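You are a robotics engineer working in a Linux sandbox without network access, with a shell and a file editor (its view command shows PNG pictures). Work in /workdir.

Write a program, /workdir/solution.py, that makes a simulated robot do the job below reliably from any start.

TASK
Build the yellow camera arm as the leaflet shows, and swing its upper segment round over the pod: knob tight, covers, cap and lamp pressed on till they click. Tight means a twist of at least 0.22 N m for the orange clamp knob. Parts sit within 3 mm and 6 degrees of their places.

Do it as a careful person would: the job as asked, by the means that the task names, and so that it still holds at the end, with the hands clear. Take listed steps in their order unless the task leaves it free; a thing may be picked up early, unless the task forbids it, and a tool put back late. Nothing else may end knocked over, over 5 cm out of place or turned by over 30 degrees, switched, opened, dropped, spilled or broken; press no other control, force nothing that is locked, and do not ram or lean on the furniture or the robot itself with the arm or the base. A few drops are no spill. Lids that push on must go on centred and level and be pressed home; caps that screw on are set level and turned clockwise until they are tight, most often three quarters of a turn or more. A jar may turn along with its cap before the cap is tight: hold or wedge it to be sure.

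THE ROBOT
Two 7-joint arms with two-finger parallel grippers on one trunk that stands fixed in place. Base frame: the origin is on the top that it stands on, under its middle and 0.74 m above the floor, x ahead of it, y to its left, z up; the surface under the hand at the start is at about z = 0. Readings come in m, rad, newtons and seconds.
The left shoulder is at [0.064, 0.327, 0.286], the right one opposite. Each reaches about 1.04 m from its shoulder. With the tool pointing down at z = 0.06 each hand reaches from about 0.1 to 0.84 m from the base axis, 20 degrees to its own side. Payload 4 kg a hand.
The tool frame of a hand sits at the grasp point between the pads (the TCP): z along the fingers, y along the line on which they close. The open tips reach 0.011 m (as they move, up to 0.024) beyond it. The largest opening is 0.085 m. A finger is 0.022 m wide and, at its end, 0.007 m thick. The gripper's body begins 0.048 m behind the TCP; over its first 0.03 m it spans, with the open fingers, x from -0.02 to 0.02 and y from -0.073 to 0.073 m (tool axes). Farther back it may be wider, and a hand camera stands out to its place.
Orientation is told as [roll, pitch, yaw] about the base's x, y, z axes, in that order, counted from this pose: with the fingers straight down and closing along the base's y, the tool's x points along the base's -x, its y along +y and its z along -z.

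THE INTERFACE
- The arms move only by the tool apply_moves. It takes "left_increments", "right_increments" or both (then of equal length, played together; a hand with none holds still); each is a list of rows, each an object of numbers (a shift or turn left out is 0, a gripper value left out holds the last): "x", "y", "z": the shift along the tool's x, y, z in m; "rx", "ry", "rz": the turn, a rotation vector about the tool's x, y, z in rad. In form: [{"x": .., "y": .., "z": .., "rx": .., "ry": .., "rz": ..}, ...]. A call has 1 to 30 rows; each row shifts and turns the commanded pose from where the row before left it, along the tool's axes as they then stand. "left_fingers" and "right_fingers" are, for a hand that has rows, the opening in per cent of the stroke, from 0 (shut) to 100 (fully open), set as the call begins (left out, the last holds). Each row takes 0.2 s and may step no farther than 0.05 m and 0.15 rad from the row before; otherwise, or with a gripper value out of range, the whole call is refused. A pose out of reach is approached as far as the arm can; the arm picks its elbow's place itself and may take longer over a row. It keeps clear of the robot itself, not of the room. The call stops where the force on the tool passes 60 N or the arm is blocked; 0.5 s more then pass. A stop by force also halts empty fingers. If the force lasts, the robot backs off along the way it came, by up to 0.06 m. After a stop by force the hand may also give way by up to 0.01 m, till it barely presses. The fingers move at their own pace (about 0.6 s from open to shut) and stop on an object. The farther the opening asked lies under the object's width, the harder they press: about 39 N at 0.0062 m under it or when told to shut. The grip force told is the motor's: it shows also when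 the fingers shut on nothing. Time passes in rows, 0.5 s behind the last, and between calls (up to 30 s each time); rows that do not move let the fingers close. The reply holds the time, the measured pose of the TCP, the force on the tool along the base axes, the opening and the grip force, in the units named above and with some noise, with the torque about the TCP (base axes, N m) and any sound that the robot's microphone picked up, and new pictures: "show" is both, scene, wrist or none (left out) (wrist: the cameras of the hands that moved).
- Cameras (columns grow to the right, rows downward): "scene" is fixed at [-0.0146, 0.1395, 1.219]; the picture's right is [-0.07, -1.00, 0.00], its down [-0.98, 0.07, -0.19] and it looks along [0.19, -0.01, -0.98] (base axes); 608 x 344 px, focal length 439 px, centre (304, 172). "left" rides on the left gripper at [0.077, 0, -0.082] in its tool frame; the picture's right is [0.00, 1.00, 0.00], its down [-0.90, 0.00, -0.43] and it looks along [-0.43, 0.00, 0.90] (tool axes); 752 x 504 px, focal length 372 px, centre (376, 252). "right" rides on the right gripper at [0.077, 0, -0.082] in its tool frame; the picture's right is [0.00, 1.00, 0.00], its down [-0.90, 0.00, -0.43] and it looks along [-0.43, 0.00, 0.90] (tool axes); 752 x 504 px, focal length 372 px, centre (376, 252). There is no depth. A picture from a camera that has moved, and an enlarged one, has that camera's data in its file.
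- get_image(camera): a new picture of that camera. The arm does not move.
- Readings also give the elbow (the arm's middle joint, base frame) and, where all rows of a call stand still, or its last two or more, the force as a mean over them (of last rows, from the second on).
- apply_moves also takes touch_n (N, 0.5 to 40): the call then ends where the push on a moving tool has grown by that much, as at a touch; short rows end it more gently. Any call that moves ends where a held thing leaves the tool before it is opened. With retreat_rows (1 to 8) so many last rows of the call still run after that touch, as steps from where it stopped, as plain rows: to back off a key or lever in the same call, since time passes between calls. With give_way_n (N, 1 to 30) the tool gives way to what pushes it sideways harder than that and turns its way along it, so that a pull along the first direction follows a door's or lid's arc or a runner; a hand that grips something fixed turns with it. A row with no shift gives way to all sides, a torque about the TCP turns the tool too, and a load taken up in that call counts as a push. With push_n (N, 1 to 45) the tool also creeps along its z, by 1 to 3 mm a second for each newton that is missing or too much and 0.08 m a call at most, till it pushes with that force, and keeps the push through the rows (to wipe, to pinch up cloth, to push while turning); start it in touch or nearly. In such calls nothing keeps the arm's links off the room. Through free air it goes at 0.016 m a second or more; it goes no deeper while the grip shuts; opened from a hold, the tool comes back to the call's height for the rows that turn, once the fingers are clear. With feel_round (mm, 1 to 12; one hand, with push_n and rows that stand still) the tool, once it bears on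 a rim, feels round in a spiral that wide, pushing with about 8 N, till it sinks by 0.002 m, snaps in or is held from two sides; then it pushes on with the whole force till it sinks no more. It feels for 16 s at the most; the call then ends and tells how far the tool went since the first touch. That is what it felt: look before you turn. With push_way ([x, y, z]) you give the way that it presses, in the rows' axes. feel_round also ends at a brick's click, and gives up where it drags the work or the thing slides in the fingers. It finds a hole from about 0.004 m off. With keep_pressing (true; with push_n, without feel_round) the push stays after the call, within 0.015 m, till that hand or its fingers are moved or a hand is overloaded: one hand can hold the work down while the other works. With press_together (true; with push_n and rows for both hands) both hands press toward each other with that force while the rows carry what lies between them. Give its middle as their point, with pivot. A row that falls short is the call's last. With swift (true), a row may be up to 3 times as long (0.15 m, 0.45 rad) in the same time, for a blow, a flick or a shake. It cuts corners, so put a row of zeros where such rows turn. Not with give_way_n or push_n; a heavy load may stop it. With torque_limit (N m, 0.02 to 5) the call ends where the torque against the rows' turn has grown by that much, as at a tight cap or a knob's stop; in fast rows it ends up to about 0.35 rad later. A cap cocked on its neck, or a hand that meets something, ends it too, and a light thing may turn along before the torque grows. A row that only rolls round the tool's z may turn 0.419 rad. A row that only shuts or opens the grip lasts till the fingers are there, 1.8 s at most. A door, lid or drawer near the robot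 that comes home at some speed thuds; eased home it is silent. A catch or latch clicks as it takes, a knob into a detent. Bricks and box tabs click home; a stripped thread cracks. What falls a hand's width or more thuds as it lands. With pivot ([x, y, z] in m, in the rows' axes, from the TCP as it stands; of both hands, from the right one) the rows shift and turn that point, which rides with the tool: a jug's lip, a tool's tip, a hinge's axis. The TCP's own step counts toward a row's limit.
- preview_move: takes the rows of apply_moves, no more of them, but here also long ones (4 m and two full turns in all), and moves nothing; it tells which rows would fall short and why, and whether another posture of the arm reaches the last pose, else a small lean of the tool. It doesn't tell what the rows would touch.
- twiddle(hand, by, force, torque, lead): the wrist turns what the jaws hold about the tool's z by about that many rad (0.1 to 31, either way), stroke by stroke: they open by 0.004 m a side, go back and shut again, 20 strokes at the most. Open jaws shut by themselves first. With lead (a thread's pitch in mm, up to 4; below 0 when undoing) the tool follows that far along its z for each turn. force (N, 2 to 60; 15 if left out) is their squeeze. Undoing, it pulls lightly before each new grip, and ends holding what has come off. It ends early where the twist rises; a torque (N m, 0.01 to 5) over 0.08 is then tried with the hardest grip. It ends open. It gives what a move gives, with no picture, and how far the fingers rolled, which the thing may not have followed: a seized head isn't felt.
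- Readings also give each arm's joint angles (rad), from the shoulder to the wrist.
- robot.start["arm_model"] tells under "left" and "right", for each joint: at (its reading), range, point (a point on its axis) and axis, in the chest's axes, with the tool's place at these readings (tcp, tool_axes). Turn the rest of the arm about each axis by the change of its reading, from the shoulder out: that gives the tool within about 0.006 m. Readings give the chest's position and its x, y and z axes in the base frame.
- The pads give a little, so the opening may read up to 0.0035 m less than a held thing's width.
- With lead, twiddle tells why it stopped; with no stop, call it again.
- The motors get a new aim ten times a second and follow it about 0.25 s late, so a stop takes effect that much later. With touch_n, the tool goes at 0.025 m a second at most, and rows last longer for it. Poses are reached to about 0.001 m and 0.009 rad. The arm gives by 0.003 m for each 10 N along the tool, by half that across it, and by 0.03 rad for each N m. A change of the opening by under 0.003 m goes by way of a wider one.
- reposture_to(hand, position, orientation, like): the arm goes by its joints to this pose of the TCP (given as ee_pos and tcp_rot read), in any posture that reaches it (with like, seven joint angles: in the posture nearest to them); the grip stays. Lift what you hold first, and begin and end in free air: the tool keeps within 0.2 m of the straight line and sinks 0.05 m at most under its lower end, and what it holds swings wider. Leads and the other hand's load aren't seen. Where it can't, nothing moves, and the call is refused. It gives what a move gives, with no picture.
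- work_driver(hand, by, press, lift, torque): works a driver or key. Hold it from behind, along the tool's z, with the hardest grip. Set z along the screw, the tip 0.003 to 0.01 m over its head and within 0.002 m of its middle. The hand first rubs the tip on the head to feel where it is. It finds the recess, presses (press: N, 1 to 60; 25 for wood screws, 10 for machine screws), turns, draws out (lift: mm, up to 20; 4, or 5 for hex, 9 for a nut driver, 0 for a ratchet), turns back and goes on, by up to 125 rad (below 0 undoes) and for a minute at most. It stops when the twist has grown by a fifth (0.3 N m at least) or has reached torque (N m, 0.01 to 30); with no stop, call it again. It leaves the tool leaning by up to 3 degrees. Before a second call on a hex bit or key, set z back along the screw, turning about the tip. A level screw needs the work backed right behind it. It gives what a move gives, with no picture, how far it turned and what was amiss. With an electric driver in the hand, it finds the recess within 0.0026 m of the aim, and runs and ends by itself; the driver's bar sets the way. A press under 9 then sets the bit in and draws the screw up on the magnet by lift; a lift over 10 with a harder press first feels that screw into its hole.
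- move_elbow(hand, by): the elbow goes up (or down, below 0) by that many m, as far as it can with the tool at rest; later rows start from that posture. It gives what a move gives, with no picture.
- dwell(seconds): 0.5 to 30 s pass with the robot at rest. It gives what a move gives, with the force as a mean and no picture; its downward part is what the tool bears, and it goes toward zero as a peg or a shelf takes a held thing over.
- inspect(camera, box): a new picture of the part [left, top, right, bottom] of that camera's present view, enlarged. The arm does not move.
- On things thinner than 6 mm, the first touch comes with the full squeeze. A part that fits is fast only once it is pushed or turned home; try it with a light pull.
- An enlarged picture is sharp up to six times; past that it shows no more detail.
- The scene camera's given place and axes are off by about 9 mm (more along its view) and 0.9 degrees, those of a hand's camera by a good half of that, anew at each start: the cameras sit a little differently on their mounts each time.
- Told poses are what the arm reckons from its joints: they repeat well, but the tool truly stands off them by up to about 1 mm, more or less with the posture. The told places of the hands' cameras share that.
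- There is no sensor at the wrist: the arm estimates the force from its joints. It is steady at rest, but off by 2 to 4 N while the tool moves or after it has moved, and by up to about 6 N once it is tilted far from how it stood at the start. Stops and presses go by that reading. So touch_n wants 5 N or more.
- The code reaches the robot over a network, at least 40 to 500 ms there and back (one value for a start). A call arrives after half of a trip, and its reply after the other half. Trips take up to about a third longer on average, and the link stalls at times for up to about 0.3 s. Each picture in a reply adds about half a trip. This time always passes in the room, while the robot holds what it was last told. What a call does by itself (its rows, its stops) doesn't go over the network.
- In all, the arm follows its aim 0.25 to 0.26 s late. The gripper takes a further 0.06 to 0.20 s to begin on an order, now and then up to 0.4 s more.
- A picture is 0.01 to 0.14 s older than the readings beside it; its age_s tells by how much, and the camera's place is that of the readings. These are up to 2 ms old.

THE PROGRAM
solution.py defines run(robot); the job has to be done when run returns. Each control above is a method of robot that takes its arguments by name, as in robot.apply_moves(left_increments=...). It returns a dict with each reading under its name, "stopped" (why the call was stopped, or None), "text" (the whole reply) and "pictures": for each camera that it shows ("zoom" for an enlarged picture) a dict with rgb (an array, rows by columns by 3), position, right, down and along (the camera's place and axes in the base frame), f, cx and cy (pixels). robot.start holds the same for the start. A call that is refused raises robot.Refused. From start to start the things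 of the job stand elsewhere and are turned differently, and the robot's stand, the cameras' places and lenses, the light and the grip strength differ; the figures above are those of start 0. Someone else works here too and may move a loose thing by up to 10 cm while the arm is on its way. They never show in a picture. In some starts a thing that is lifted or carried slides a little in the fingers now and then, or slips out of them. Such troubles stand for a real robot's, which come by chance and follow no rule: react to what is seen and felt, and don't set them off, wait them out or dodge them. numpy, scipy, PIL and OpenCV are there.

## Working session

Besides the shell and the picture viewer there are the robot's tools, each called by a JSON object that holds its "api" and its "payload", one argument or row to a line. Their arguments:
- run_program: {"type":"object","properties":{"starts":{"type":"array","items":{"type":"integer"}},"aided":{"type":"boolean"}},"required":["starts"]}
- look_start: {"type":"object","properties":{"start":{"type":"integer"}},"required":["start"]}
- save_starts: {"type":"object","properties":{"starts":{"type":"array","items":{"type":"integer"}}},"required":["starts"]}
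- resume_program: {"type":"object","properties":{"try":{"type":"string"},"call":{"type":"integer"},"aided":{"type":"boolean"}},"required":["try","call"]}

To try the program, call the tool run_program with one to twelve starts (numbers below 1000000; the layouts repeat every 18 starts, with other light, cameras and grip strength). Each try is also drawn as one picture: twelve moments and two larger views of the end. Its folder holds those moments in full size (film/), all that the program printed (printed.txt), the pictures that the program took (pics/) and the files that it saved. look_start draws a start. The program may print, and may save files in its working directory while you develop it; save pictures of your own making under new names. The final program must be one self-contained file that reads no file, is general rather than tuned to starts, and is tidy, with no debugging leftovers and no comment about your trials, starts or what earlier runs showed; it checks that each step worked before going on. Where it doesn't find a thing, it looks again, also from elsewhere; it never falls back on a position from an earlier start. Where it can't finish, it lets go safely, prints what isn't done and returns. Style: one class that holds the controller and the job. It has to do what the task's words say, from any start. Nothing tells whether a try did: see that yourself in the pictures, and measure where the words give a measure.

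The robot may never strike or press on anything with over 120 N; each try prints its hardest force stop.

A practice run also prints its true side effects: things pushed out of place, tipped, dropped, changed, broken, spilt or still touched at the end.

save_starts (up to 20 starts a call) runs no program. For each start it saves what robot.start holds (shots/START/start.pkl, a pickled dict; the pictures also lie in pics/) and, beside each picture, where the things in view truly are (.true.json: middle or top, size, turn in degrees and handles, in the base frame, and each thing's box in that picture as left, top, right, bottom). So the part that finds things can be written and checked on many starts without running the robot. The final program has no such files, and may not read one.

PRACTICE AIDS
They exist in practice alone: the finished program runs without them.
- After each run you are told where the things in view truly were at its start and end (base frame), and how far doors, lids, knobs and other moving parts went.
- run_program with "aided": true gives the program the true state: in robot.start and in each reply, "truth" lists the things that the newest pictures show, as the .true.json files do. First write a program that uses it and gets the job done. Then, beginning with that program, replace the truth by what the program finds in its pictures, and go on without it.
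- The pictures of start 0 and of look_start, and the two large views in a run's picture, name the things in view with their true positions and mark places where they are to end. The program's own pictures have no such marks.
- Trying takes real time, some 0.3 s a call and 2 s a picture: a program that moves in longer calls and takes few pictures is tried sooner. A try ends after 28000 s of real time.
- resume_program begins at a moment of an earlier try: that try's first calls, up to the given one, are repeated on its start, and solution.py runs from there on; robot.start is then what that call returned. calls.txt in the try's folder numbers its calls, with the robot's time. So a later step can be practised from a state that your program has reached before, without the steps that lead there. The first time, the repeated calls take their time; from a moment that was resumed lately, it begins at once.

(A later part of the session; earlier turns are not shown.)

View /workdir/dev/t.png

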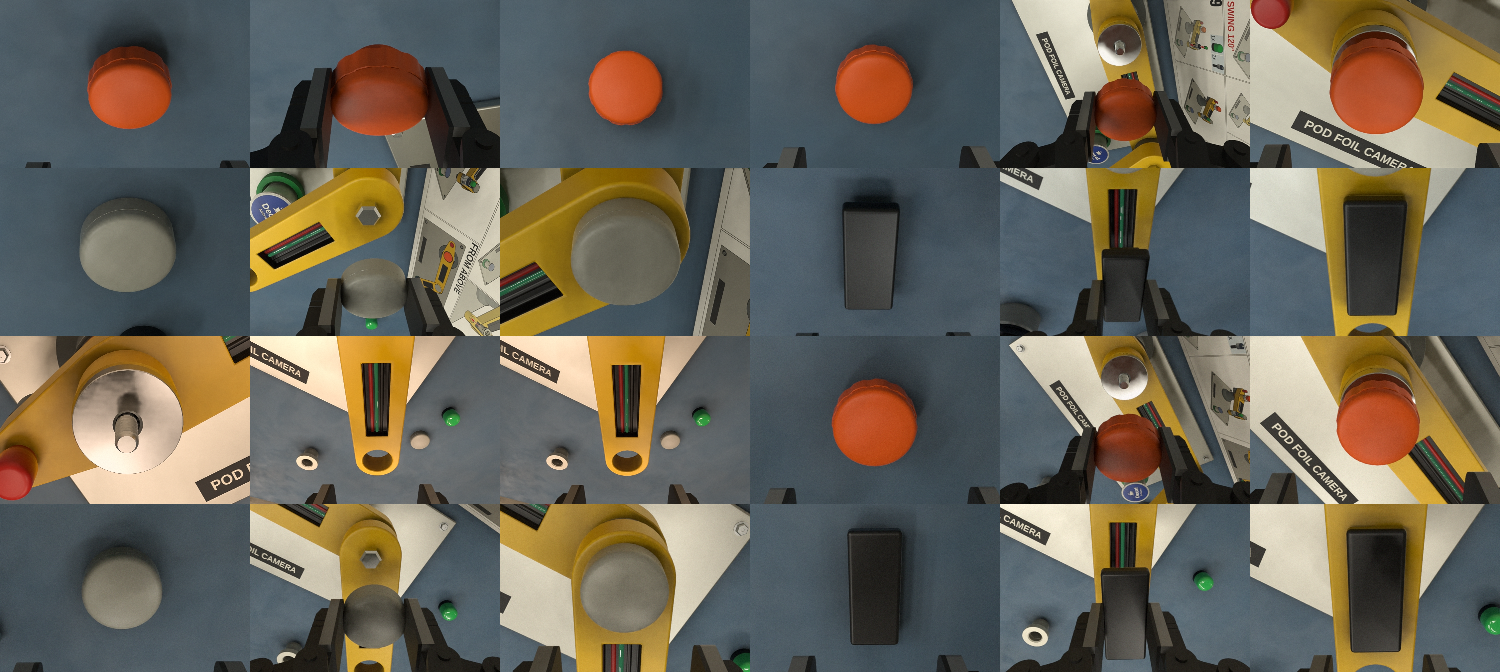

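{"api": "run_program", "payload": {
  "starts": [236,237,238,239,240,241,242,243,244,245,246,247]
}}

```text
start 236: the program ran to its end; ended at 833 s after 357 calls; force stops 0; side effects: none; picture: runs/046_start236/film.png
truly, at the start (base frame, m): bronze thrust ring middle [0.226, 0.288, 0.004], turned 101.0 degrees; yellow jointed arm middle [0.263, -0.24, 0.025], turned 14.0 degrees; red locating pin middle [0.393, 0.235, 0.008], turned -102.0 degrees; test pod middle [0.409, -0.388, 0.022], turned 166.0 degrees; thick washer middle [0.209, 0.392, 0.004], turned 108.0 degrees; nylon sleeve middle [0.198, -0.357, 0.015], turned -97.0 degrees; round camera middle [0.526, 0.369, 0.044], turned 72.0 degrees; orange clamp knob middle [0.408, 0.482, 0.014], turned -127.0 degrees; long cable cover middle [0.177, 0.119, 0.007], turned 11.0 degrees; short cable cover middle [0.506, -0.401, 0.007], turned 42.0 degrees; grey elbow cap middle [0.165, -0.102, 0.008], turned 95.0 degrees; green signal lamp middle [0.283, -0.367, 0.013], turned 113.0 degrees; camera arm upper segment middle [0.324, -0.225, 0.049], turned to 0.0 degrees (shut 0.0, open 120.0); leaflet middle [0.574, -0.095, 0.133], turned -90.0 degrees; tape measure middle [0.625, -0.41, 0.033], turned -110.0 degrees; parts holder middle [0.431, 0.303, 0.013], turned -88.0 degrees
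truly, at the end (base frame, m): yellow jointed arm middle [0.4, 0.058, 0.113], turned -90.0 degrees; red locating pin middle [0.4, 0.175, 0.106], turned 80.0 degrees; test pod middle [0.299, -0.108, 0.03], turned -148.0 degrees; thick washer middle [0.4, 0.12, 0.142], turned 93.0 degrees; nylon sleeve middle [0.299, -0.109, 0.141], turned -95.0 degrees; round camera middle [0.299, -0.109, 0.154], turned -2.0 degrees; orange clamp knob middle [0.4, 0.12, 0.159], turned 120.0 degrees; long cable cover middle [0.4, 0.034, 0.118], turned -89.0 degrees; short cable cover middle [0.349, -0.08, 0.149], turned 30.0 degrees; grey elbow cap middle [0.401, -0.05, 0.155], turned 125.0 degrees; green signal lamp middle [0.299, -0.109, 0.205], turned 129.0 degrees
truly, parts that move: camera arm upper segment turns from 0 (shut) to 120 (open) degrees: 0 at the start, 0 to 120.6 on the way, 120.3 at the end
The camera arm is built.

start 237: the program ran to its end; ended at 838 s after 336 calls; force stops 0; side effects: none; picture: runs/046_start237/film.png
truly, at the start (base frame, m): bronze thrust ring middle [0.068, 0.103, 0.004], turned -62.0 degrees; yellow jointed arm middle [0.364, -0.259, 0.025], turned -23.0 degrees; red locating pin middle [0.256, -0.001, 0.007], turned 172.0 degrees; test pod middle [0.362, -0.422, 0.022], turned -157.0 degrees; thick washer middle [0.183, 0.019, 0.004], turned 140.0 degrees; nylon sleeve middle [0.227, -0.116, 0.015], turned 40.0 degrees; round camera middle [0.285, 0.194, 0.044], turned 75.0 degrees; orange clamp knob middle [0.098, 0.206, 0.014], turned -105.0 degrees; long cable cover middle [0.206, 0.276, 0.007], turned -76.0 degrees; short cable cover middle [0.163, -0.231, 0.007], turned 31.0 degrees; grey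 elbow cap middle [0.522, -0.4, 0.008], turned -69.0 degrees; green signal lamp middle [0.292, -0.41, 0.013], turned 51.0 degrees; camera arm upper segment middle [0.422, -0.284, 0.049], turned to 0.0 degrees (shut 0.0, open 120.0); leaflet middle [0.624, -0.13, 0.133], turned -89.0 degrees; parts holder middle [0.455, 0.28, 0.013], turned -90.0 degrees; pen pot middle [0.675, 0.2, 0.049], turned -90.0 degrees
truly, at the end (base frame, m): bronze thrust ring middle [0.45, 0.07, 0.084], turned -103.0 degrees; yellow jointed arm middle [0.45, 0.008, 0.113], turned -90.0 degrees; red locating pin middle [0.449, 0.125, 0.106], turned 67.0 degrees; test pod middle [0.348, -0.159, 0.03], turned -126.0 degrees; thick washer middle [0.451, 0.071, 0.142], turned 110.0 degrees; nylon sleeve middle [0.349, -0.158, 0.141], turned 11.0 degrees; round camera middle [0.349, -0.159, 0.154], turned 45.0 degrees; orange clamp knob middle [0.45, 0.07, 0.159], turned -164.0 degrees; long cable cover middle [0.451, -0.016, 0.118], turned -90.0 degrees; short cable cover middle [0.399, -0.13, 0.149], turned 30.0 degrees; grey elbow cap middle [0.451, -0.1, 0.155], turned -24.0 degrees; green signal lamp middle [0.349, -0.159, 0.205], turned 66.0 degrees
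truly, parts that move: camera arm upper segment turns from 0 (shut) to 120 (open) degrees: 0 at the start, 0 to 120 on the way, 119.6 at the end
The camera arm is built.

start 238: the program ran to its end; ended at 1500 s after 547 calls; force stops 0; side effects: none; picture: runs/046_start238/film.png
truly, at the start (base frame, m): bronze thrust ring middle [0.118, 0.167, 0.004], turned -52.0 degrees; yellow jointed arm middle [0.259, -0.307, 0.025], turned -93.0 degrees; red locating pin middle [0.328, 0.278, 0.007], turned 119.0 degrees; test pod middle [0.372, -0.42, 0.022], turned 177.0 degrees; thick washer middle [0.218, 0.097, 0.004], turned -93.0 degrees; nylon sleeve middle [0.492, -0.518, 0.015], turned 76.0 degrees; round camera middle [0.255, 0.352, 0.044], turned 101.0 degrees; orange clamp knob middle [0.285, 0.164, 0.014], turned 84.0 degrees; long cable cover middle [0.294, 0.461, 0.007], turned -18.0 degrees; short cable cover middle [0.348, -0.245, 0.007], turned -27.0 degrees; grey elbow cap middle [0.24, -0.13, 0.008], turned 169.0 degrees; green signal lamp middle [0.179, -0.206, 0.013], turned -122.0 degrees; camera arm upper segment middle [0.256, -0.37, 0.049], turned to 0.0 degrees (shut 0.0, open 120.0); leaflet middle [0.618, -0.069, 0.133], turned -92.0 degrees; parts holder middle [0.455, 0.33, 0.013], turned -90.0 degrees
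truly, at the end (base frame, m): bronze thrust ring middle [0.45, 0.12, 0.084], turned -113.0 degrees; yellow jointed arm middle [0.451, 0.058, 0.113], turned -89.0 degrees; red locating pin middle [0.449, 0.175, 0.106], turned -26.0 degrees; test pod middle [0.348, -0.108, 0.03], turned -138.0 degrees; thick washer middle [0.45, 0.12, 0.142], turned -92.0 degrees; nylon sleeve middle [0.351, -0.109, 0.141], turned 120.0 degrees; round camera middle [0.351, -0.109, 0.154], turned -33.0 degrees; orange clamp knob middle [0.45, 0.12, 0.159], turned 8.0 degrees; long cable cover middle [0.451, 0.034, 0.118], turned -89.0 degrees; short cable cover middle [0.4, -0.08, 0.149], turned 29.0 degrees; grey elbow cap middle [0.452, -0.05, 0.155], turned 155.0 degrees; green signal lamp middle [0.351, -0.109, 0.205], turned -92.0 degrees
truly, parts that move: camera arm upper segment turns from 0 (shut) to 120 (open) degrees: 0 at the start, 0 to 120.7 on the way, 119.7 at the end
Trouble: the short slipped out of the fingers.
Trouble: the short is not where it was seen.
Trouble: the short was missed.
Trouble: the short was out of reach.
Trouble: the short is not where it was seen.
Trouble: the short was out of reach.
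Trouble: the camera slipped out of the fingers.
The camera arm is built.

start 239: the program ran to its end; ended at 1142 s after 503 calls; force stops 0; side effects: none; picture: runs/046_start239/film.png
truly, at the start (base frame, m): bronze thrust ring middle [0.209, 0.704, 0.004], turned -139.0 degrees; yellow jointed arm middle [-0.17, -0.003, 0.025], turned -80.0 degrees; red locating pin middle [0.294, 0.611, 0.007], turned -8.0 degrees; test pod middle [0.23, -0.173, 0.022], turned 153.0 degrees; thick washer middle [-0.075, 0.577, 0.004], turned 51.0 degrees; nylon sleeve middle [0.327, -0.155, 0.015], turned -162.0 degrees; round camera middle [0.341, 0.444, 0.044], turned 152.0 degrees; orange clamp knob middle [0.023, 0.184, 0.014], turned -121.0 degrees; long cable cover middle [-0.008, 0.456, 0.007], turned 139.0 degrees; short cable cover middle [0.139, 0.001, 0.007], turned 130.0 degrees; grey elbow cap middle [0.103, -0.127, 0.008], turned 13.0 degrees; green signal lamp middle [-0.058, 0.166, 0.013], turned -165.0 degrees; leaflet middle [0.374, 0.105, 0.133], turned -90.0 degrees; pen pot middle [0.425, 0.45, 0.049], turned -90.0 degrees; insulating tape middle [0.4, 0.58, 0.01], turned -90.0 degrees; parts holder middle [0.205, 0.53, 0.013], turned -90.0 degrees
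truly, at the end (base frame, m): yellow jointed arm middle [0.2, 0.257, 0.113], turned -90.0 degrees; test pod middle [0.098, 0.092, 0.03], turned 171.0 degrees; thick washer middle [0.2, 0.321, 0.142], turned -16.0 degrees; nylon sleeve middle [0.096, 0.093, 0.141], turned -91.0 degrees; round camera middle [0.096, 0.093, 0.154], turned 31.0 degrees; orange clamp knob middle [0.2, 0.32, 0.159], turned 152.0 degrees; long cable cover middle [0.199, 0.234, 0.118], turned -90.0 degrees; short cable cover middle [0.146, 0.121, 0.149], turned 29.0 degrees; grey elbow cap middle [0.199, 0.15, 0.155], turned 42.0 degrees; green signal lamp middle [0.096, 0.093, 0.205], turned -180.0 degrees
truly, parts that move: camera arm upper segment turns from 0 (shut) to 120 (open) degrees: 0 at the start, 0 to 120.6 on the way, 119.4 at the end
Trouble: the arm does not show in its place.
Trouble: the pin slipped out of the fingers.
Trouble: the washer slipped out of the fingers.
The camera arm is built.

start 240: the program ran to its end; ended at 759 s after 349 calls; force stops 0; side effects: none; picture: runs/046_start240/film.png
truly, at the start (base frame, m): bronze thrust ring middle [0.116, 0.154, 0.004], turned 79.0 degrees; yellow jointed arm middle [0.23, -0.319, 0.025], turned 67.0 degrees; red locating pin middle [0.495, 0.212, 0.009], turned 83.0 degrees; test pod middle [0.407, -0.468, 0.022], turned 78.0 degrees; thick washer middle [0.561, 0.062, 0.004], turned -99.0 degrees; nylon sleeve middle [0.179, -0.148, 0.015], turned -162.0 degrees; round camera middle [0.306, 0.115, 0.044], turned 160.0 degrees; orange clamp knob middle [0.203, 0.085, 0.014], turned -21.0 degrees; long cable cover middle [0.404, 0.35, 0.007], turned 3.0 degrees; green signal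 lamp middle [0.371, -0.345, 0.013], turned -59.0 degrees; two-way radio middle [0.67, -0.68, 0.093], turned -78.0 degrees; tape measure middle [0.675, -0.56, 0.033], turned -110.0 degrees; leaflet middle [0.624, -0.245, 0.133], turned -90.0 degrees; pen pot middle [0.675, 0.1, 0.049], turned -90.0 degrees; parts holder middle [0.433, 0.191, 0.013], turned -99.0 degrees; camera arm upper segment middle [0.255, -0.261, 0.049], turned to 0.0 degrees (shut 0.0, open 120.0)
truly, at the end (base frame, m): yellow jointed arm middle [0.45, -0.092, 0.113], turned -90.0 degrees; test pod middle [0.348, -0.259, 0.03], turned 93.0 degrees; nylon sleeve middle [0.349, -0.26, 0.141], turned -133.0 degrees; round camera middle [0.349, -0.26, 0.154], turned 159.0 degrees; orange clamp knob middle [0.45, -0.03, 0.159], turned -93.0 degrees; long cable cover middle [0.45, -0.116, 0.118], turned -90.0 degrees; short cable cover middle [0.399, -0.23, 0.149], turned -150.0 degrees; grey elbow cap middle [0.451, -0.2, 0.155], turned -16.0 degrees; green signal lamp middle [0.349, -0.26, 0.205], turned -60.0 degrees
truly, parts that move: camera arm upper segment turns from 0 (shut) to 120 (open) degrees: 0 at the start, 0 to 120.2 on the way, 120.1 at the end
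Trouble: the arm is not where it was seen.
The camera arm is built.

start 241: the program ran to its end; ended at 711 s after 320 calls; force stops 0; side effects: none; picture: runs/046_start241/film.png
truly, at the start (base frame, m): bronze thrust ring middle [0.225, 0.232, 0.004], turned 176.0 degrees; yellow jointed arm middle [0.237, -0.276, 0.025], turned -99.0 degrees; red locating pin middle [0.305, 0.329, 0.007], turned 161.0 degrees; test pod middle [0.477, -0.427, 0.022], turned -8.0 degrees; thick washer middle [0.298, 0.244, 0.004], turned -151.0 degrees; nylon sleeve middle [0.448, -0.352, 0.015], turned -6.0 degrees; round camera middle [0.33, 0.458, 0.044], turned -170.0 degrees; orange clamp knob middle [0.197, -0.011, 0.014], turned -162.0 degrees; long cable cover middle [0.259, 0.09, 0.007], turned 86.0 degrees; short cable cover middle [0.354, -0.498, 0.007], turned 64.0 degrees; grey elbow cap middle [0.479, -0.528, 0.008], turned -92.0 degrees; green signal lamp middle [0.321, -0.225, 0.013], turned -166.0 degrees; camera arm upper segment middle [0.227, -0.338, 0.049], turned to 0.0 degrees (shut 0.0, open 120.0); parts holder middle [0.455, 0.28, 0.013], turned -90.0 degrees; leaflet middle [0.624, -0.145, 0.133], turned -90.0 degrees; pen pot middle [0.675, 0.2, 0.049], turned -90.0 degrees
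truly, at the end (base frame, m): bronze thrust ring middle [0.45, 0.07, 0.084], turned 136.0 degrees; yellow jointed arm middle [0.45, 0.008, 0.113], turned -90.0 degrees; red locating pin middle [0.45, 0.125, 0.106], turned 22.0 degrees; test pod middle [0.349, -0.158, 0.03], turned -53.0 degrees; thick washer middle [0.45, 0.071, 0.142], turned 179.0 degrees; nylon sleeve middle [0.349, -0.16, 0.141], turned 8.0 degrees; round camera middle [0.348, -0.16, 0.154], turned 100.0 degrees; orange clamp knob middle [0.45, 0.07, 0.159], turned -159.0 degrees; long cable cover middle [0.45, -0.016, 0.117], turned 91.0 degrees; short cable cover middle [0.398, -0.13, 0.149], turned -149.0 degrees; grey elbow cap middle [0.45, -0.1, 0.155], turned -47.0 degrees; green signal lamp middle [0.348, -0.16, 0.205], turned -152.0 degrees
truly, parts that move: camera arm upper segment turns from 0 (shut) to 120 (open) degrees: 0 at the start, 0 to 120.6 on the way, 120.5 at the end
The camera arm is built.

start 242: the program ran to its end; ended at 1521 s after 606 calls; force stops 0; side effects: none; picture: runs/046_start242/film.png
truly, at the start (base frame, m): bronze thrust ring middle [0.247, 0.18, 0.004], turned 87.0 degrees; yellow jointed arm middle [0.169, -0.094, 0.025], turned 117.0 degrees; red locating pin middle [0.334, 0.271, 0.007], turned 85.0 degrees; test pod middle [0.256, -0.327, 0.022], turned -87.0 degrees; thick washer middle [0.237, 0.109, 0.004], turned -38.0 degrees; nylon sleeve middle [0.458, -0.472, 0.015], turned 118.0 degrees; round camera middle [0.137, 0.252, 0.044], turned -131.0 degrees; orange clamp knob middle [0.331, 0.384, 0.014], turned -42.0 degrees; long cable cover middle [0.268, 0.527, 0.007], turned 2.0 degrees; short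 cable cover middle [0.355, -0.392, 0.007], turned -167.0 degrees; grey elbow cap middle [0.456, -0.274, 0.008], turned 66.0 degrees; green signal lamp middle [0.464, -0.335, 0.013], turned -145.0 degrees; leaflet middle [0.619, -0.029, 0.133], turned -90.0 degrees; camera arm upper segment middle [0.14, -0.038, 0.049], turned to 0.0 degrees (shut 0.0, open 120.0)
truly, at the end (base frame, m): yellow jointed arm middle [0.45, 0.107, 0.113], turned -90.0 degrees; red locating pin middle [0.45, 0.225, 0.106], turned 18.0 degrees; test pod middle [0.347, -0.06, 0.03], turned -73.0 degrees; thick washer middle [0.45, 0.171, 0.142], turned -15.0 degrees; nylon sleeve middle [0.346, -0.057, 0.141], turned 179.0 degrees; round camera middle [0.346, -0.057, 0.154], turned -177.0 degrees; orange clamp knob middle [0.45, 0.17, 0.159], turned -104.0 degrees; long cable cover middle [0.45, 0.084, 0.118], turned -90.0 degrees; short cable cover middle [0.397, -0.029, 0.149], turned -151.0 degrees; grey elbow cap middle [0.449, 0.0, 0.155], turned 81.0 degrees; green signal lamp middle [0.346, -0.057, 0.205], turned -100.0 degrees
truly, parts that move: camera arm upper segment turns from 0 (shut) to 120 (open) degrees: 0 at the start, 0 to 120.1 on the way, 119.6 at the end
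Trouble: the washer slipped out of the fingers.
Trouble: the washer is not where it was seen.
Trouble: the washer is not where it was seen.
Trouble: the washer is not where it was seen.
Trouble: the washer is not where it was seen.
Trouble: the washer is not where it was seen.
Trouble: the washer is not where it was seen.
Trouble: the washer was missed.
Trouble: the washer did not go in.
Trouble: the long slipped out of the fingers.
The camera arm is built.

start 243: the program ran to its end; ended at 916 s after 380 calls; force stops 0; side effects: none; picture: runs/046_start243/film.png
truly, at the start (base frame, m): bronze thrust ring middle [0.217, -0.227, 0.004], turned 139.0 degrees; yellow jointed arm middle [0.506, -0.532, 0.025], turned -52.0 degrees; red locating pin middle [-0.056, 0.091, 0.007], turned -118.0 degrees; test pod middle [0.695, -0.421, 0.022], turned -54.0 degrees; thick washer middle [0.014, 0.103, 0.004], turned 77.0 degrees; nylon sleeve middle [0.382, -0.366, 0.015], turned -163.0 degrees; round camera middle [0.116, -0.053, 0.044], turned -170.0 degrees; orange clamp knob middle [0.148, 0.06, 0.014], turned 141.0 degrees; long cable cover middle [0.03, -0.124, 0.007], turned -178.0 degrees; short cable cover middle [0.731, -0.348, 0.007], turned -175.0 degrees; grey elbow cap middle [0.371, -0.283, 0.008], turned 156.0 degrees; green signal lamp middle [0.431, -0.324, 0.013], turned 36.0 degrees; leaflet middle [0.614, -0.015, 0.133], turned -45.0 degrees; camera arm upper segment middle [0.544, -0.582, 0.049], turned to 0.0 degrees (shut 0.0, open 120.0); pen pot middle [0.407, 0.265, 0.049], turned -45.0 degrees
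truly, at the end (base frame, m): bronze thrust ring middle [0.339, 0.014, 0.084], turned 167.0 degrees; yellow jointed arm middle [0.384, -0.029, 0.113], turned -44.0 degrees; red locating pin middle [0.3, 0.053, 0.106], turned 132.0 degrees; test pod middle [0.429, -0.221, 0.03], turned -39.0 degrees; thick washer middle [0.339, 0.015, 0.142], turned 30.0 degrees; nylon sleeve middle [0.435, -0.219, 0.141], turned -147.0 degrees; round camera middle [0.435, -0.219, 0.154], turned -154.0 degrees; orange clamp knob middle [0.339, 0.014, 0.159], turned 63.0 degrees; long cable cover middle [0.401, -0.046, 0.118], turned 136.0 degrees; short cable cover middle [0.448, -0.162, 0.149], turned -104.0 degrees; grey elbow cap middle [0.462, -0.104, 0.155], turned 172.0 degrees; green signal lamp middle [0.435, -0.219, 0.205], turned 51.0 degrees
truly, parts that move: camera arm upper segment turns from 0 (shut) to 120 (open) degrees: 0 at the start, 0 to 120.9 on the way, 120.7 at the end
The camera arm is built.

start 244: the program ran to its end; ended at 740 s after 359 calls; force stops 0; side effects: none; picture: runs/046_start244/film.png
truly, at the start (base frame, m): bronze thrust ring middle [0.316, 0.413, 0.004], turned -158.0 degrees; yellow jointed arm middle [0.118, -0.059, 0.025], turned 88.0 degrees; red locating pin middle [0.232, 0.15, 0.007], turned -63.0 degrees; test pod middle [0.45, -0.372, 0.022], turned 43.0 degrees; thick washer middle [0.55, 0.356, 0.004], turned -106.0 degrees; nylon sleeve middle [0.263, -0.03, 0.015], turned 156.0 degrees; round camera middle [0.579, 0.443, 0.044], turned 132.0 degrees; orange clamp knob middle [0.27, 0.651, 0.014], turned -86.0 degrees; long cable cover middle [0.232, 0.311, 0.007], turned -86.0 degrees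; short cable cover middle [0.221, -0.155, 0.007], turned -169.0 degrees; grey elbow cap middle [0.38, -0.125, 0.008], turned 150.0 degrees; green signal lamp middle [0.489, -0.196, 0.013], turned 54.0 degrees; parts holder middle [0.455, 0.48, 0.013], turned -90.0 degrees; pen pot middle [0.675, 0.4, 0.049], turned -90.0 degrees; leaflet middle [0.617, 0.056, 0.133], turned -89.0 degrees; insulating tape middle [0.65, 0.53, 0.01], turned -90.0 degrees
truly, at the end (base frame, m): yellow jointed arm middle [0.45, 0.208, 0.113], turned -90.0 degrees; red locating pin middle [0.45, 0.325, 0.106], turned 56.0 degrees; test pod middle [0.347, 0.041, 0.03], turned 103.0 degrees; thick washer middle [0.451, 0.271, 0.142], turned -120.0 degrees; nylon sleeve middle [0.349, 0.041, 0.141], turned 124.0 degrees; round camera middle [0.35, 0.041, 0.154], turned 87.0 degrees; orange clamp knob middle [0.45, 0.27, 0.159], turned 142.0 degrees; long cable cover middle [0.45, 0.184, 0.118], turned -90.0 degrees; short cable cover middle [0.399, 0.07, 0.149], turned -150.0 degrees; grey elbow cap middle [0.451, 0.1, 0.155], turned -179.0 degrees; green signal lamp middle [0.35, 0.041, 0.205], turned 68.0 degrees
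truly, parts that move: camera arm upper segment turns from 0 (shut) to 120 (open) degrees: 0 at the start, 0 to 120.3 on the way, 120.1 at the end
The camera arm is built.

start 245: the program ran to its end; ended at 877 s after 372 calls; force stops 0; side effects: none; picture: runs/046_start245/film.png
truly, at the start (base frame, m): bronze thrust ring middle [0.209, 0.093, 0.004], turned 166.0 degrees; yellow jointed arm middle [0.136, -0.139, 0.025], turned -78.0 degrees; red locating pin middle [0.563, 0.259, 0.007], turned 149.0 degrees; test pod middle [0.38, -0.229, 0.022], turned 56.0 degrees; thick washer middle [0.251, 0.259, 0.004], turned 31.0 degrees; nylon sleeve middle [0.245, -0.302, 0.015], turned 71.0 degrees; round camera middle [0.249, 0.325, 0.044], turned -155.0 degrees; orange clamp knob middle [0.232, 0.185, 0.014], turned -168.0 degrees; long cable cover middle [0.557, 0.433, 0.007], turned 124.0 degrees; short cable cover middle [0.359, -0.416, 0.007], turned -132.0 degrees; grey elbow cap middle [0.346, -0.336, 0.008], turned -34.0 degrees; green signal lamp middle [0.251, -0.148, 0.013], turned -108.0 degrees; leaflet middle [0.616, -0.046, 0.133], turned -92.0 degrees; tape measure middle [0.675, -0.41, 0.033], turned -110.0 degrees; two-way radio middle [0.67, -0.53, 0.093], turned -78.0 degrees
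truly, at the end (base frame, m): bronze thrust ring middle [0.45, 0.12, 0.084], turned 122.0 degrees; yellow jointed arm middle [0.45, 0.058, 0.113], turned -90.0 degrees; red locating pin middle [0.45, 0.175, 0.106], turned 37.0 degrees; test pod middle [0.347, -0.109, 0.03], turned 71.0 degrees; thick washer middle [0.45, 0.121, 0.142], turned 1.0 degrees; nylon sleeve middle [0.346, -0.108, 0.141], turned 71.0 degrees; round camera middle [0.347, -0.108, 0.154], turned 175.0 degrees; orange clamp knob middle [0.45, 0.12, 0.159], turned 138.0 degrees; long cable cover middle [0.449, 0.034, 0.118], turned 90.0 degrees; short cable cover middle [0.397, -0.08, 0.149], turned -151.0 degrees; grey elbow cap middle [0.449, -0.05, 0.155], turned 11.0 degrees; green signal lamp middle [0.346, -0.108, 0.205], turned -93.0 degrees
truly, parts that move: camera arm upper segment turns from 0 (shut) to 120 (open) degrees: 0 at the start, 0 to 120.1 on the way, 120.1 at the end
Trouble: the arm slipped out of the fingers.
The camera arm is built.

start 246: the program ran to its end; ended at 762 s after 337 calls; force stops 0; side effects: none; picture: runs/046_start246/film.png
truly, at the start (base frame, m): bronze thrust ring middle [0.181, 0.116, 0.004], turned -70.0 degrees; yellow jointed arm middle [0.184, -0.236, 0.025], turned 93.0 degrees; red locating pin middle [0.561, 0.283, 0.007], turned 176.0 degrees; test pod middle [0.552, -0.364, 0.022], turned -114.0 degrees; thick washer middle [0.296, 0.426, 0.004], turned 82.0 degrees; nylon sleeve middle [0.352, -0.169, 0.015], turned 167.0 degrees; round camera middle [0.336, 0.342, 0.044], turned -63.0 degrees; orange clamp knob middle [0.279, 0.074, 0.014], turned 122.0 degrees; long cable cover middle [0.175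, 0.415, 0.007], turned 92.0 degrees; short cable cover middle [0.184, -0.021, 0.007], turned -14.0 degrees; grey elbow cap middle [0.289, -0.351, 0.008], turned -82.0 degrees; green signal lamp middle [0.385, -0.262, 0.013], turned -3.0 degrees; camera arm upper segment middle [0.181, -0.173, 0.049], turned to 0.0 degrees (shut 0.0, open 120.0); parts holder middle [0.455, 0.38, 0.013], turned -90.0 degrees; leaflet middle [0.617, -0.011, 0.133], turned -90.0 degrees
truly, at the end (base frame, m): bronze thrust ring middle [0.45, 0.17, 0.084], turned -111.0 degrees; yellow jointed arm middle [0.45, 0.108, 0.113], turned -90.0 degrees; red locating pin middle [0.45, 0.225, 0.106], turned 25.0 degrees; test pod middle [0.347, -0.059, 0.03], turned -70.0 degrees; thick washer middle [0.45, 0.17, 0.142], turned 37.0 degrees; nylon sleeve middle [0.348, -0.059, 0.141], turned -179.0 degrees; round camera middle [0.348, -0.06, 0.154], turned -138.0 degrees; orange clamp knob middle [0.45, 0.17, 0.159], turned 62.0 degrees; long cable cover middle [0.45, 0.084, 0.118], turned 90.0 degrees; short cable cover middle [0.398, -0.03, 0.149], turned -150.0 degrees; grey elbow cap middle [0.45, 0.0, 0.155], turned -22.0 degrees; green signal lamp middle [0.348, -0.06, 0.205], turned 10.0 degrees
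truly, parts that move: camera arm upper segment turns from 0 (shut) to 120 (open) degrees: 0 at the start, 0 to 121.2 on the way, 120.3 at the end
The camera arm is built.

start 247: the program ran to its end; ended at 751 s after 349 calls; force stops 0; side effects: none; picture: runs/046_start247/film.png
truly, at the start (base frame, m): bronze thrust ring middle [0.151, -0.293, 0.004], turned 126.0 degrees; yellow jointed arm middle [0.501, -0.577, 0.025], turned 160.0 degrees; test pod middle [0.641, -0.523, 0.022], turned 84.0 degrees; thick washer middle [0.178, -0.183, 0.004], turned -172.0 degrees; round camera middle [0.284, 0.126, 0.044], turned -32.0 degrees; orange clamp knob middle [-0.014, 0.173, 0.014], turned -69.0 degrees; long cable cover middle [-0.005, -0.162, 0.007], turned 4.0 degrees; short cable cover middle [0.743, -0.353, 0.007], turned 128.0 degrees; grey elbow cap middle [0.485, -0.39, 0.008], turned 79.0 degrees; green signal lamp middle [0.54, -0.351, 0.013], turned -42.0 degrees; leaflet middle [0.574, -0.053, 0.133], turned -47.0 degrees; camera arm upper segment middle [0.442, -0.555, 0.049], turned to 0.0 degrees (shut 0.0, open 120.0); pen pot middle [0.407, 0.194, 0.049], turned -45.0 degrees
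truly, at the end (base frame, m): bronze thrust ring middle [0.34, -0.057, 0.084], turned 137.0 degrees; yellow jointed arm middle [0.384, -0.101, 0.113], turned -45.0 degrees; test pod middle [0.43, -0.291, 0.03], turned 114.0 degrees; thick washer middle [0.34, -0.056, 0.142], turned -142.0 degrees; nylon sleeve middle [0.43, -0.292, 0.141], turned -42.0 degrees; round camera middle [0.43, -0.292, 0.154], turned -152.0 degrees; orange clamp knob middle [0.339, -0.057, 0.159], turned -174.0 degrees; long cable cover middle [0.4, -0.117, 0.118], turned -45.0 degrees; short cable cover middle [0.445, -0.235, 0.149], turned 76.0 degrees; grey elbow cap middle [0.46, -0.177, 0.155], turned 125.0 degrees; green signal lamp middle [0.43, -0.292, 0.205], turned -42.0 degrees
truly, parts that move: camera arm upper segment turns from 0 (shut) to 120 (open) degrees: 0 at the start, 0 to 120.9 on the way, 120.5 at the end
The camera arm is built.
```

```bash
cd /workdir; ls; ls dev; ls dev/src; wc -l solution.py; cmp solution.py /tmp/solution_044.py && echo same
```

```text
dev
pics
runs
shots
solution.py
start0
b1.py
ba.py
ba_ref.pkl
base.py
build.py
c1.py
c2.py
c3.py
c4.py
c5.py
c6.py
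cal0.pkl
common.py
core.py
cv.py
cw.py
d1.py
d2.py
d3.py
d4.py
e1.py
e2.py
e3.py
e4.py
e5.py
e6.py
e7.py
e8.py
ed.py
f1.py
f2.py
f3.py
f4.py
fake.py
grid.py
ikfit.py
kin.py
kin0.py
l1.py
l2.py
lay.py
lg.sh
m1.py
m2.py
m3.py
m4.py
m5.py
m6.py
m7.py
m8.py
m9.py
mont.py
off.py
ov0.png
ov1.png
overview.py
p1.py
p2.py
pm.py
r1.py
r2.py
rigs.py
s5.py
s6.py
sd.py
sf.py
sh2.py
sheet.py
sim.py
sims.sh
sm.sh
src
t.png
t2.png
t_a.py
t_d.py
t_data.py
t_j.py
t_p.py
t_r.py
t_s.py
t_t.py
tail.py
vv.py
w1.py
z1.py
z2.py
z3.py
10_head.py
20_shapes.py
30_motion.py
40_edges.py
50_finding.py
60_handling.py
70_job.py
1812 solution.py
same
```

```bash
cd /workdir/dev; cat src/70_job*
```

```text
    # ---- The job

    def leave_in_place(self, name):
        """Presses or screws home a part that has dropped into its place; returns False if it has to come out again."""
        if not self.at_place(name):
            return False
        *aside, height = (self.poses[name] - self.place_of(name))[:3, 3]
        goal, arm = shift(*aside) @ self.place_of(name), None
        if name == 'knob' and (plan := self.plan(name, True)):
            arm = plan.arm
            self.set_fingers(arm, 0.056)
            self.travel(arm, plan.q[3])
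            self.glide(arm, plan.way[0], pace=0.01)
            self.tighten(arm, goal, height)
        elif name in PRESS_SPOTS and len(self.failures) % 2 == 0:
            arm = self.press(name, goal)
        elif name in (*PRESS_SPOTS, 'knob') or height > 0.003:
            return False
        self.forget(name)
        self.check_place(arm, name, goal)
        return True

    def mount(self, name):
        """One try at getting a part into its place, or else into a better pose; returns whether it is in."""
        arm = next((arm for arm in self.arms if arm.held), None)
        if arm is None:
            spread = self.examine(name)
            if self.leave_in_place(name):
                return True
            arm = self.fetch(name, spread)
            if arm is None:
                return False
        if not arm.tries:
            self.set_down(arm)
            return False
        arm.tries -= 1
        self.put(arm)
        return True

    def swing_way(self):
        """Poses of the upper segment on to its detent, and then about the post till the head is over the pod."""
        upper, post = self.poses['upper'], shift(*self.poses['rig'][:3, 3])
        angle = (heading(upper[:, 0]) - heading(post[:, 3] - upper[:, 3]) + 1) % (2 * np.pi) - 1
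        swung = upper @ turn('z', SWING - angle)
        head, pod = (inv(post) @ pose for pose in (swung @ PARTS['sleeve'].place, self.poses['pod']))
        back = (heading(pod[:, 3]) - heading(head[:, 3]) + np.pi) % (2 * np.pi) - np.pi
        arc = upper @ turn('z', np.linspace(0, SWING - angle, 25))
        return np.array([*arc, post @ turn('z', back) @ inv(post) @ swung]), angle, back

    def swing_plan(self):
        """The cheapest hold on the free end of the upper segment, for its whole way or else for half of it."""
        way, options = self.swing_way()[0], []
        grips = np.array([shift(x, 0, 0.0405 + 0.011 * (np.cos(tilt) + abs(np.sin(tilt))))
                          @ turn('z', yaw) @ DOWN @ turn('y', tilt) @ shift(z=-0.011)
                          for x, yaw, tilt in itertools.product((0.1, 0.07), (0, np.pi), TILTS[:5])])
        for arm, last in itertools.product(self.arms, (26, 13)):
            ways, up = way[:last:4] @ grips[:, None], shift(z=0.06)
            ways = np.concatenate([ways[:, :1], up @ ways[:, :1], ways[:, 1:], up @ ways[:, -1:]], 1)
            q, costs = self.rate(arm, ways, 0.056, {'upper'})
            costs += 6 * (1 + grips[:, 2, 2]) - 20 * grips[:, 0, 3] - 0.3 * last
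            best = costs.argmin()
            options.append(Record(arm=arm, last=last, cost=costs[best], q=q[best], grip=grips[best]))
        return self.cheapest(options)

    def swing(self):
        """Returns whether a look shows the upper segment over the pod, and swings it there if not.

        Once the knob clamps the yellow arm, it is moved only if it is clearly off.
        """
        plan, upper = self.swing_plan(), self.poses['upper']
        if plan is None:
            raise RuntimeError('no hand can get at the upper segment')
        arm = plan.arm
        self.set_fingers(arm, 0.056)
        self.travel(arm, plan.q[1])
        found = self.refit(self.look(arm, self.bounds('upper', upper)), 'upper', upper, (0.003, 0.003, 0, 0, 0, 0.03))
        self.poses['upper'] = found.pose
        way, angle, back = self.swing_way()
        self.poses['lower'] = found.pose @ turn('z', -angle)
        for name, spec in PARTS.items():
            if spec.base != 'rig' and name not in self.loose:
                self.poses[name] = self.place_of(name)
        if found.support < 0.4:
            raise RuntimeError('the upper segment is not where it was thought to be')
        if angle > SWING - 1.5 * DEG and abs(back) < (0.4 if 'knob' in self.to_do else 0.9) * DEG:
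            return True
        self.glide(arm, way[0] @ plan.grip, pace=0.015)
        self.set_fingers(arm, 0.036)
        self.glide(arm, *way[1:plan.last][::1 if angle < SWING - 10 * DEG else 8] @ plan.grip)
        self.poses['upper'] = way[plan.last - 1]
        self.set_fingers(arm, 0.056)
        self.glide(arm, shift(z=0.06) @ arm.pose, pace=0.02)
        return False

    def persist(self, tries, step, *arguments):
        """Runs a step till it tells that it is done, anew after each trouble; returns whether it got done."""
        for _ in range(tries):
            try:
                if step(*arguments):
                    return True
            except self.troubles as trouble:
                print(f'Trouble: {trouble}.')
                self.troubled = True
        return False

    def build(self):
        """Takes the leaflet's steps in their order, for as long as each works.

        A fall of the yellow arm may knock the pod out of its seat, and trouble with a part on the clamped arm may
        turn it away from the pod; so these are seen to again.
        """
        while self.to_do:
            name, self.failures, self.heard, self.troubled = self.to_do[0], [], '', False
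            if not (self.persist(8, self.swing) if name == 'swing' else self.persist(14, self.mount, name)):
                return
            if self.to_do.pop(0) == 'arm':
                self.poses['lower'] = self.poses['upper'] = self.poses.pop('arm')
                self.to_do[:0] = ['pod'] if 'arm' in self.fallen else []
            if self.troubled and 'knob' not in self.to_do:
                self.persist(3, self.swing)

    def stand_back(self):
        """Sets down what a hand still holds, and takes both hands away from the work."""
        for arm in self.arms:
            if arm.held:
                self.set_down(arm)
        for arm in self.arms:
            if 'rig' in self.poses and not arm.parked:
                self.park(arm)
        return True

    def run(self):
        if self.persist(3, self.survey):
            self.build()
        self.persist(3, self.stand_back)
        print(f'Not done: {", ".join(dict.fromkeys(self.to_do))}.' if self.to_do else 'The camera arm is built.')
```

```bash
cd /workdir; ls runs | tail -5; ls runs/046* | head -30
```

```text
046_start243
046_start244
046_start245
046_start246
046_start247
runs/046_start236:
calls.txt
film
film.png
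pics
printed.txt
solution.py

runs/046_start237:
calls.txt
film
film.png
pics
printed.txt
solution.py

runs/046_start238:
calls.txt
film
film.png
pics
printed.txt
solution.py

runs/046_start239:
calls.txt
film
film.png
pics
printed.txt
```

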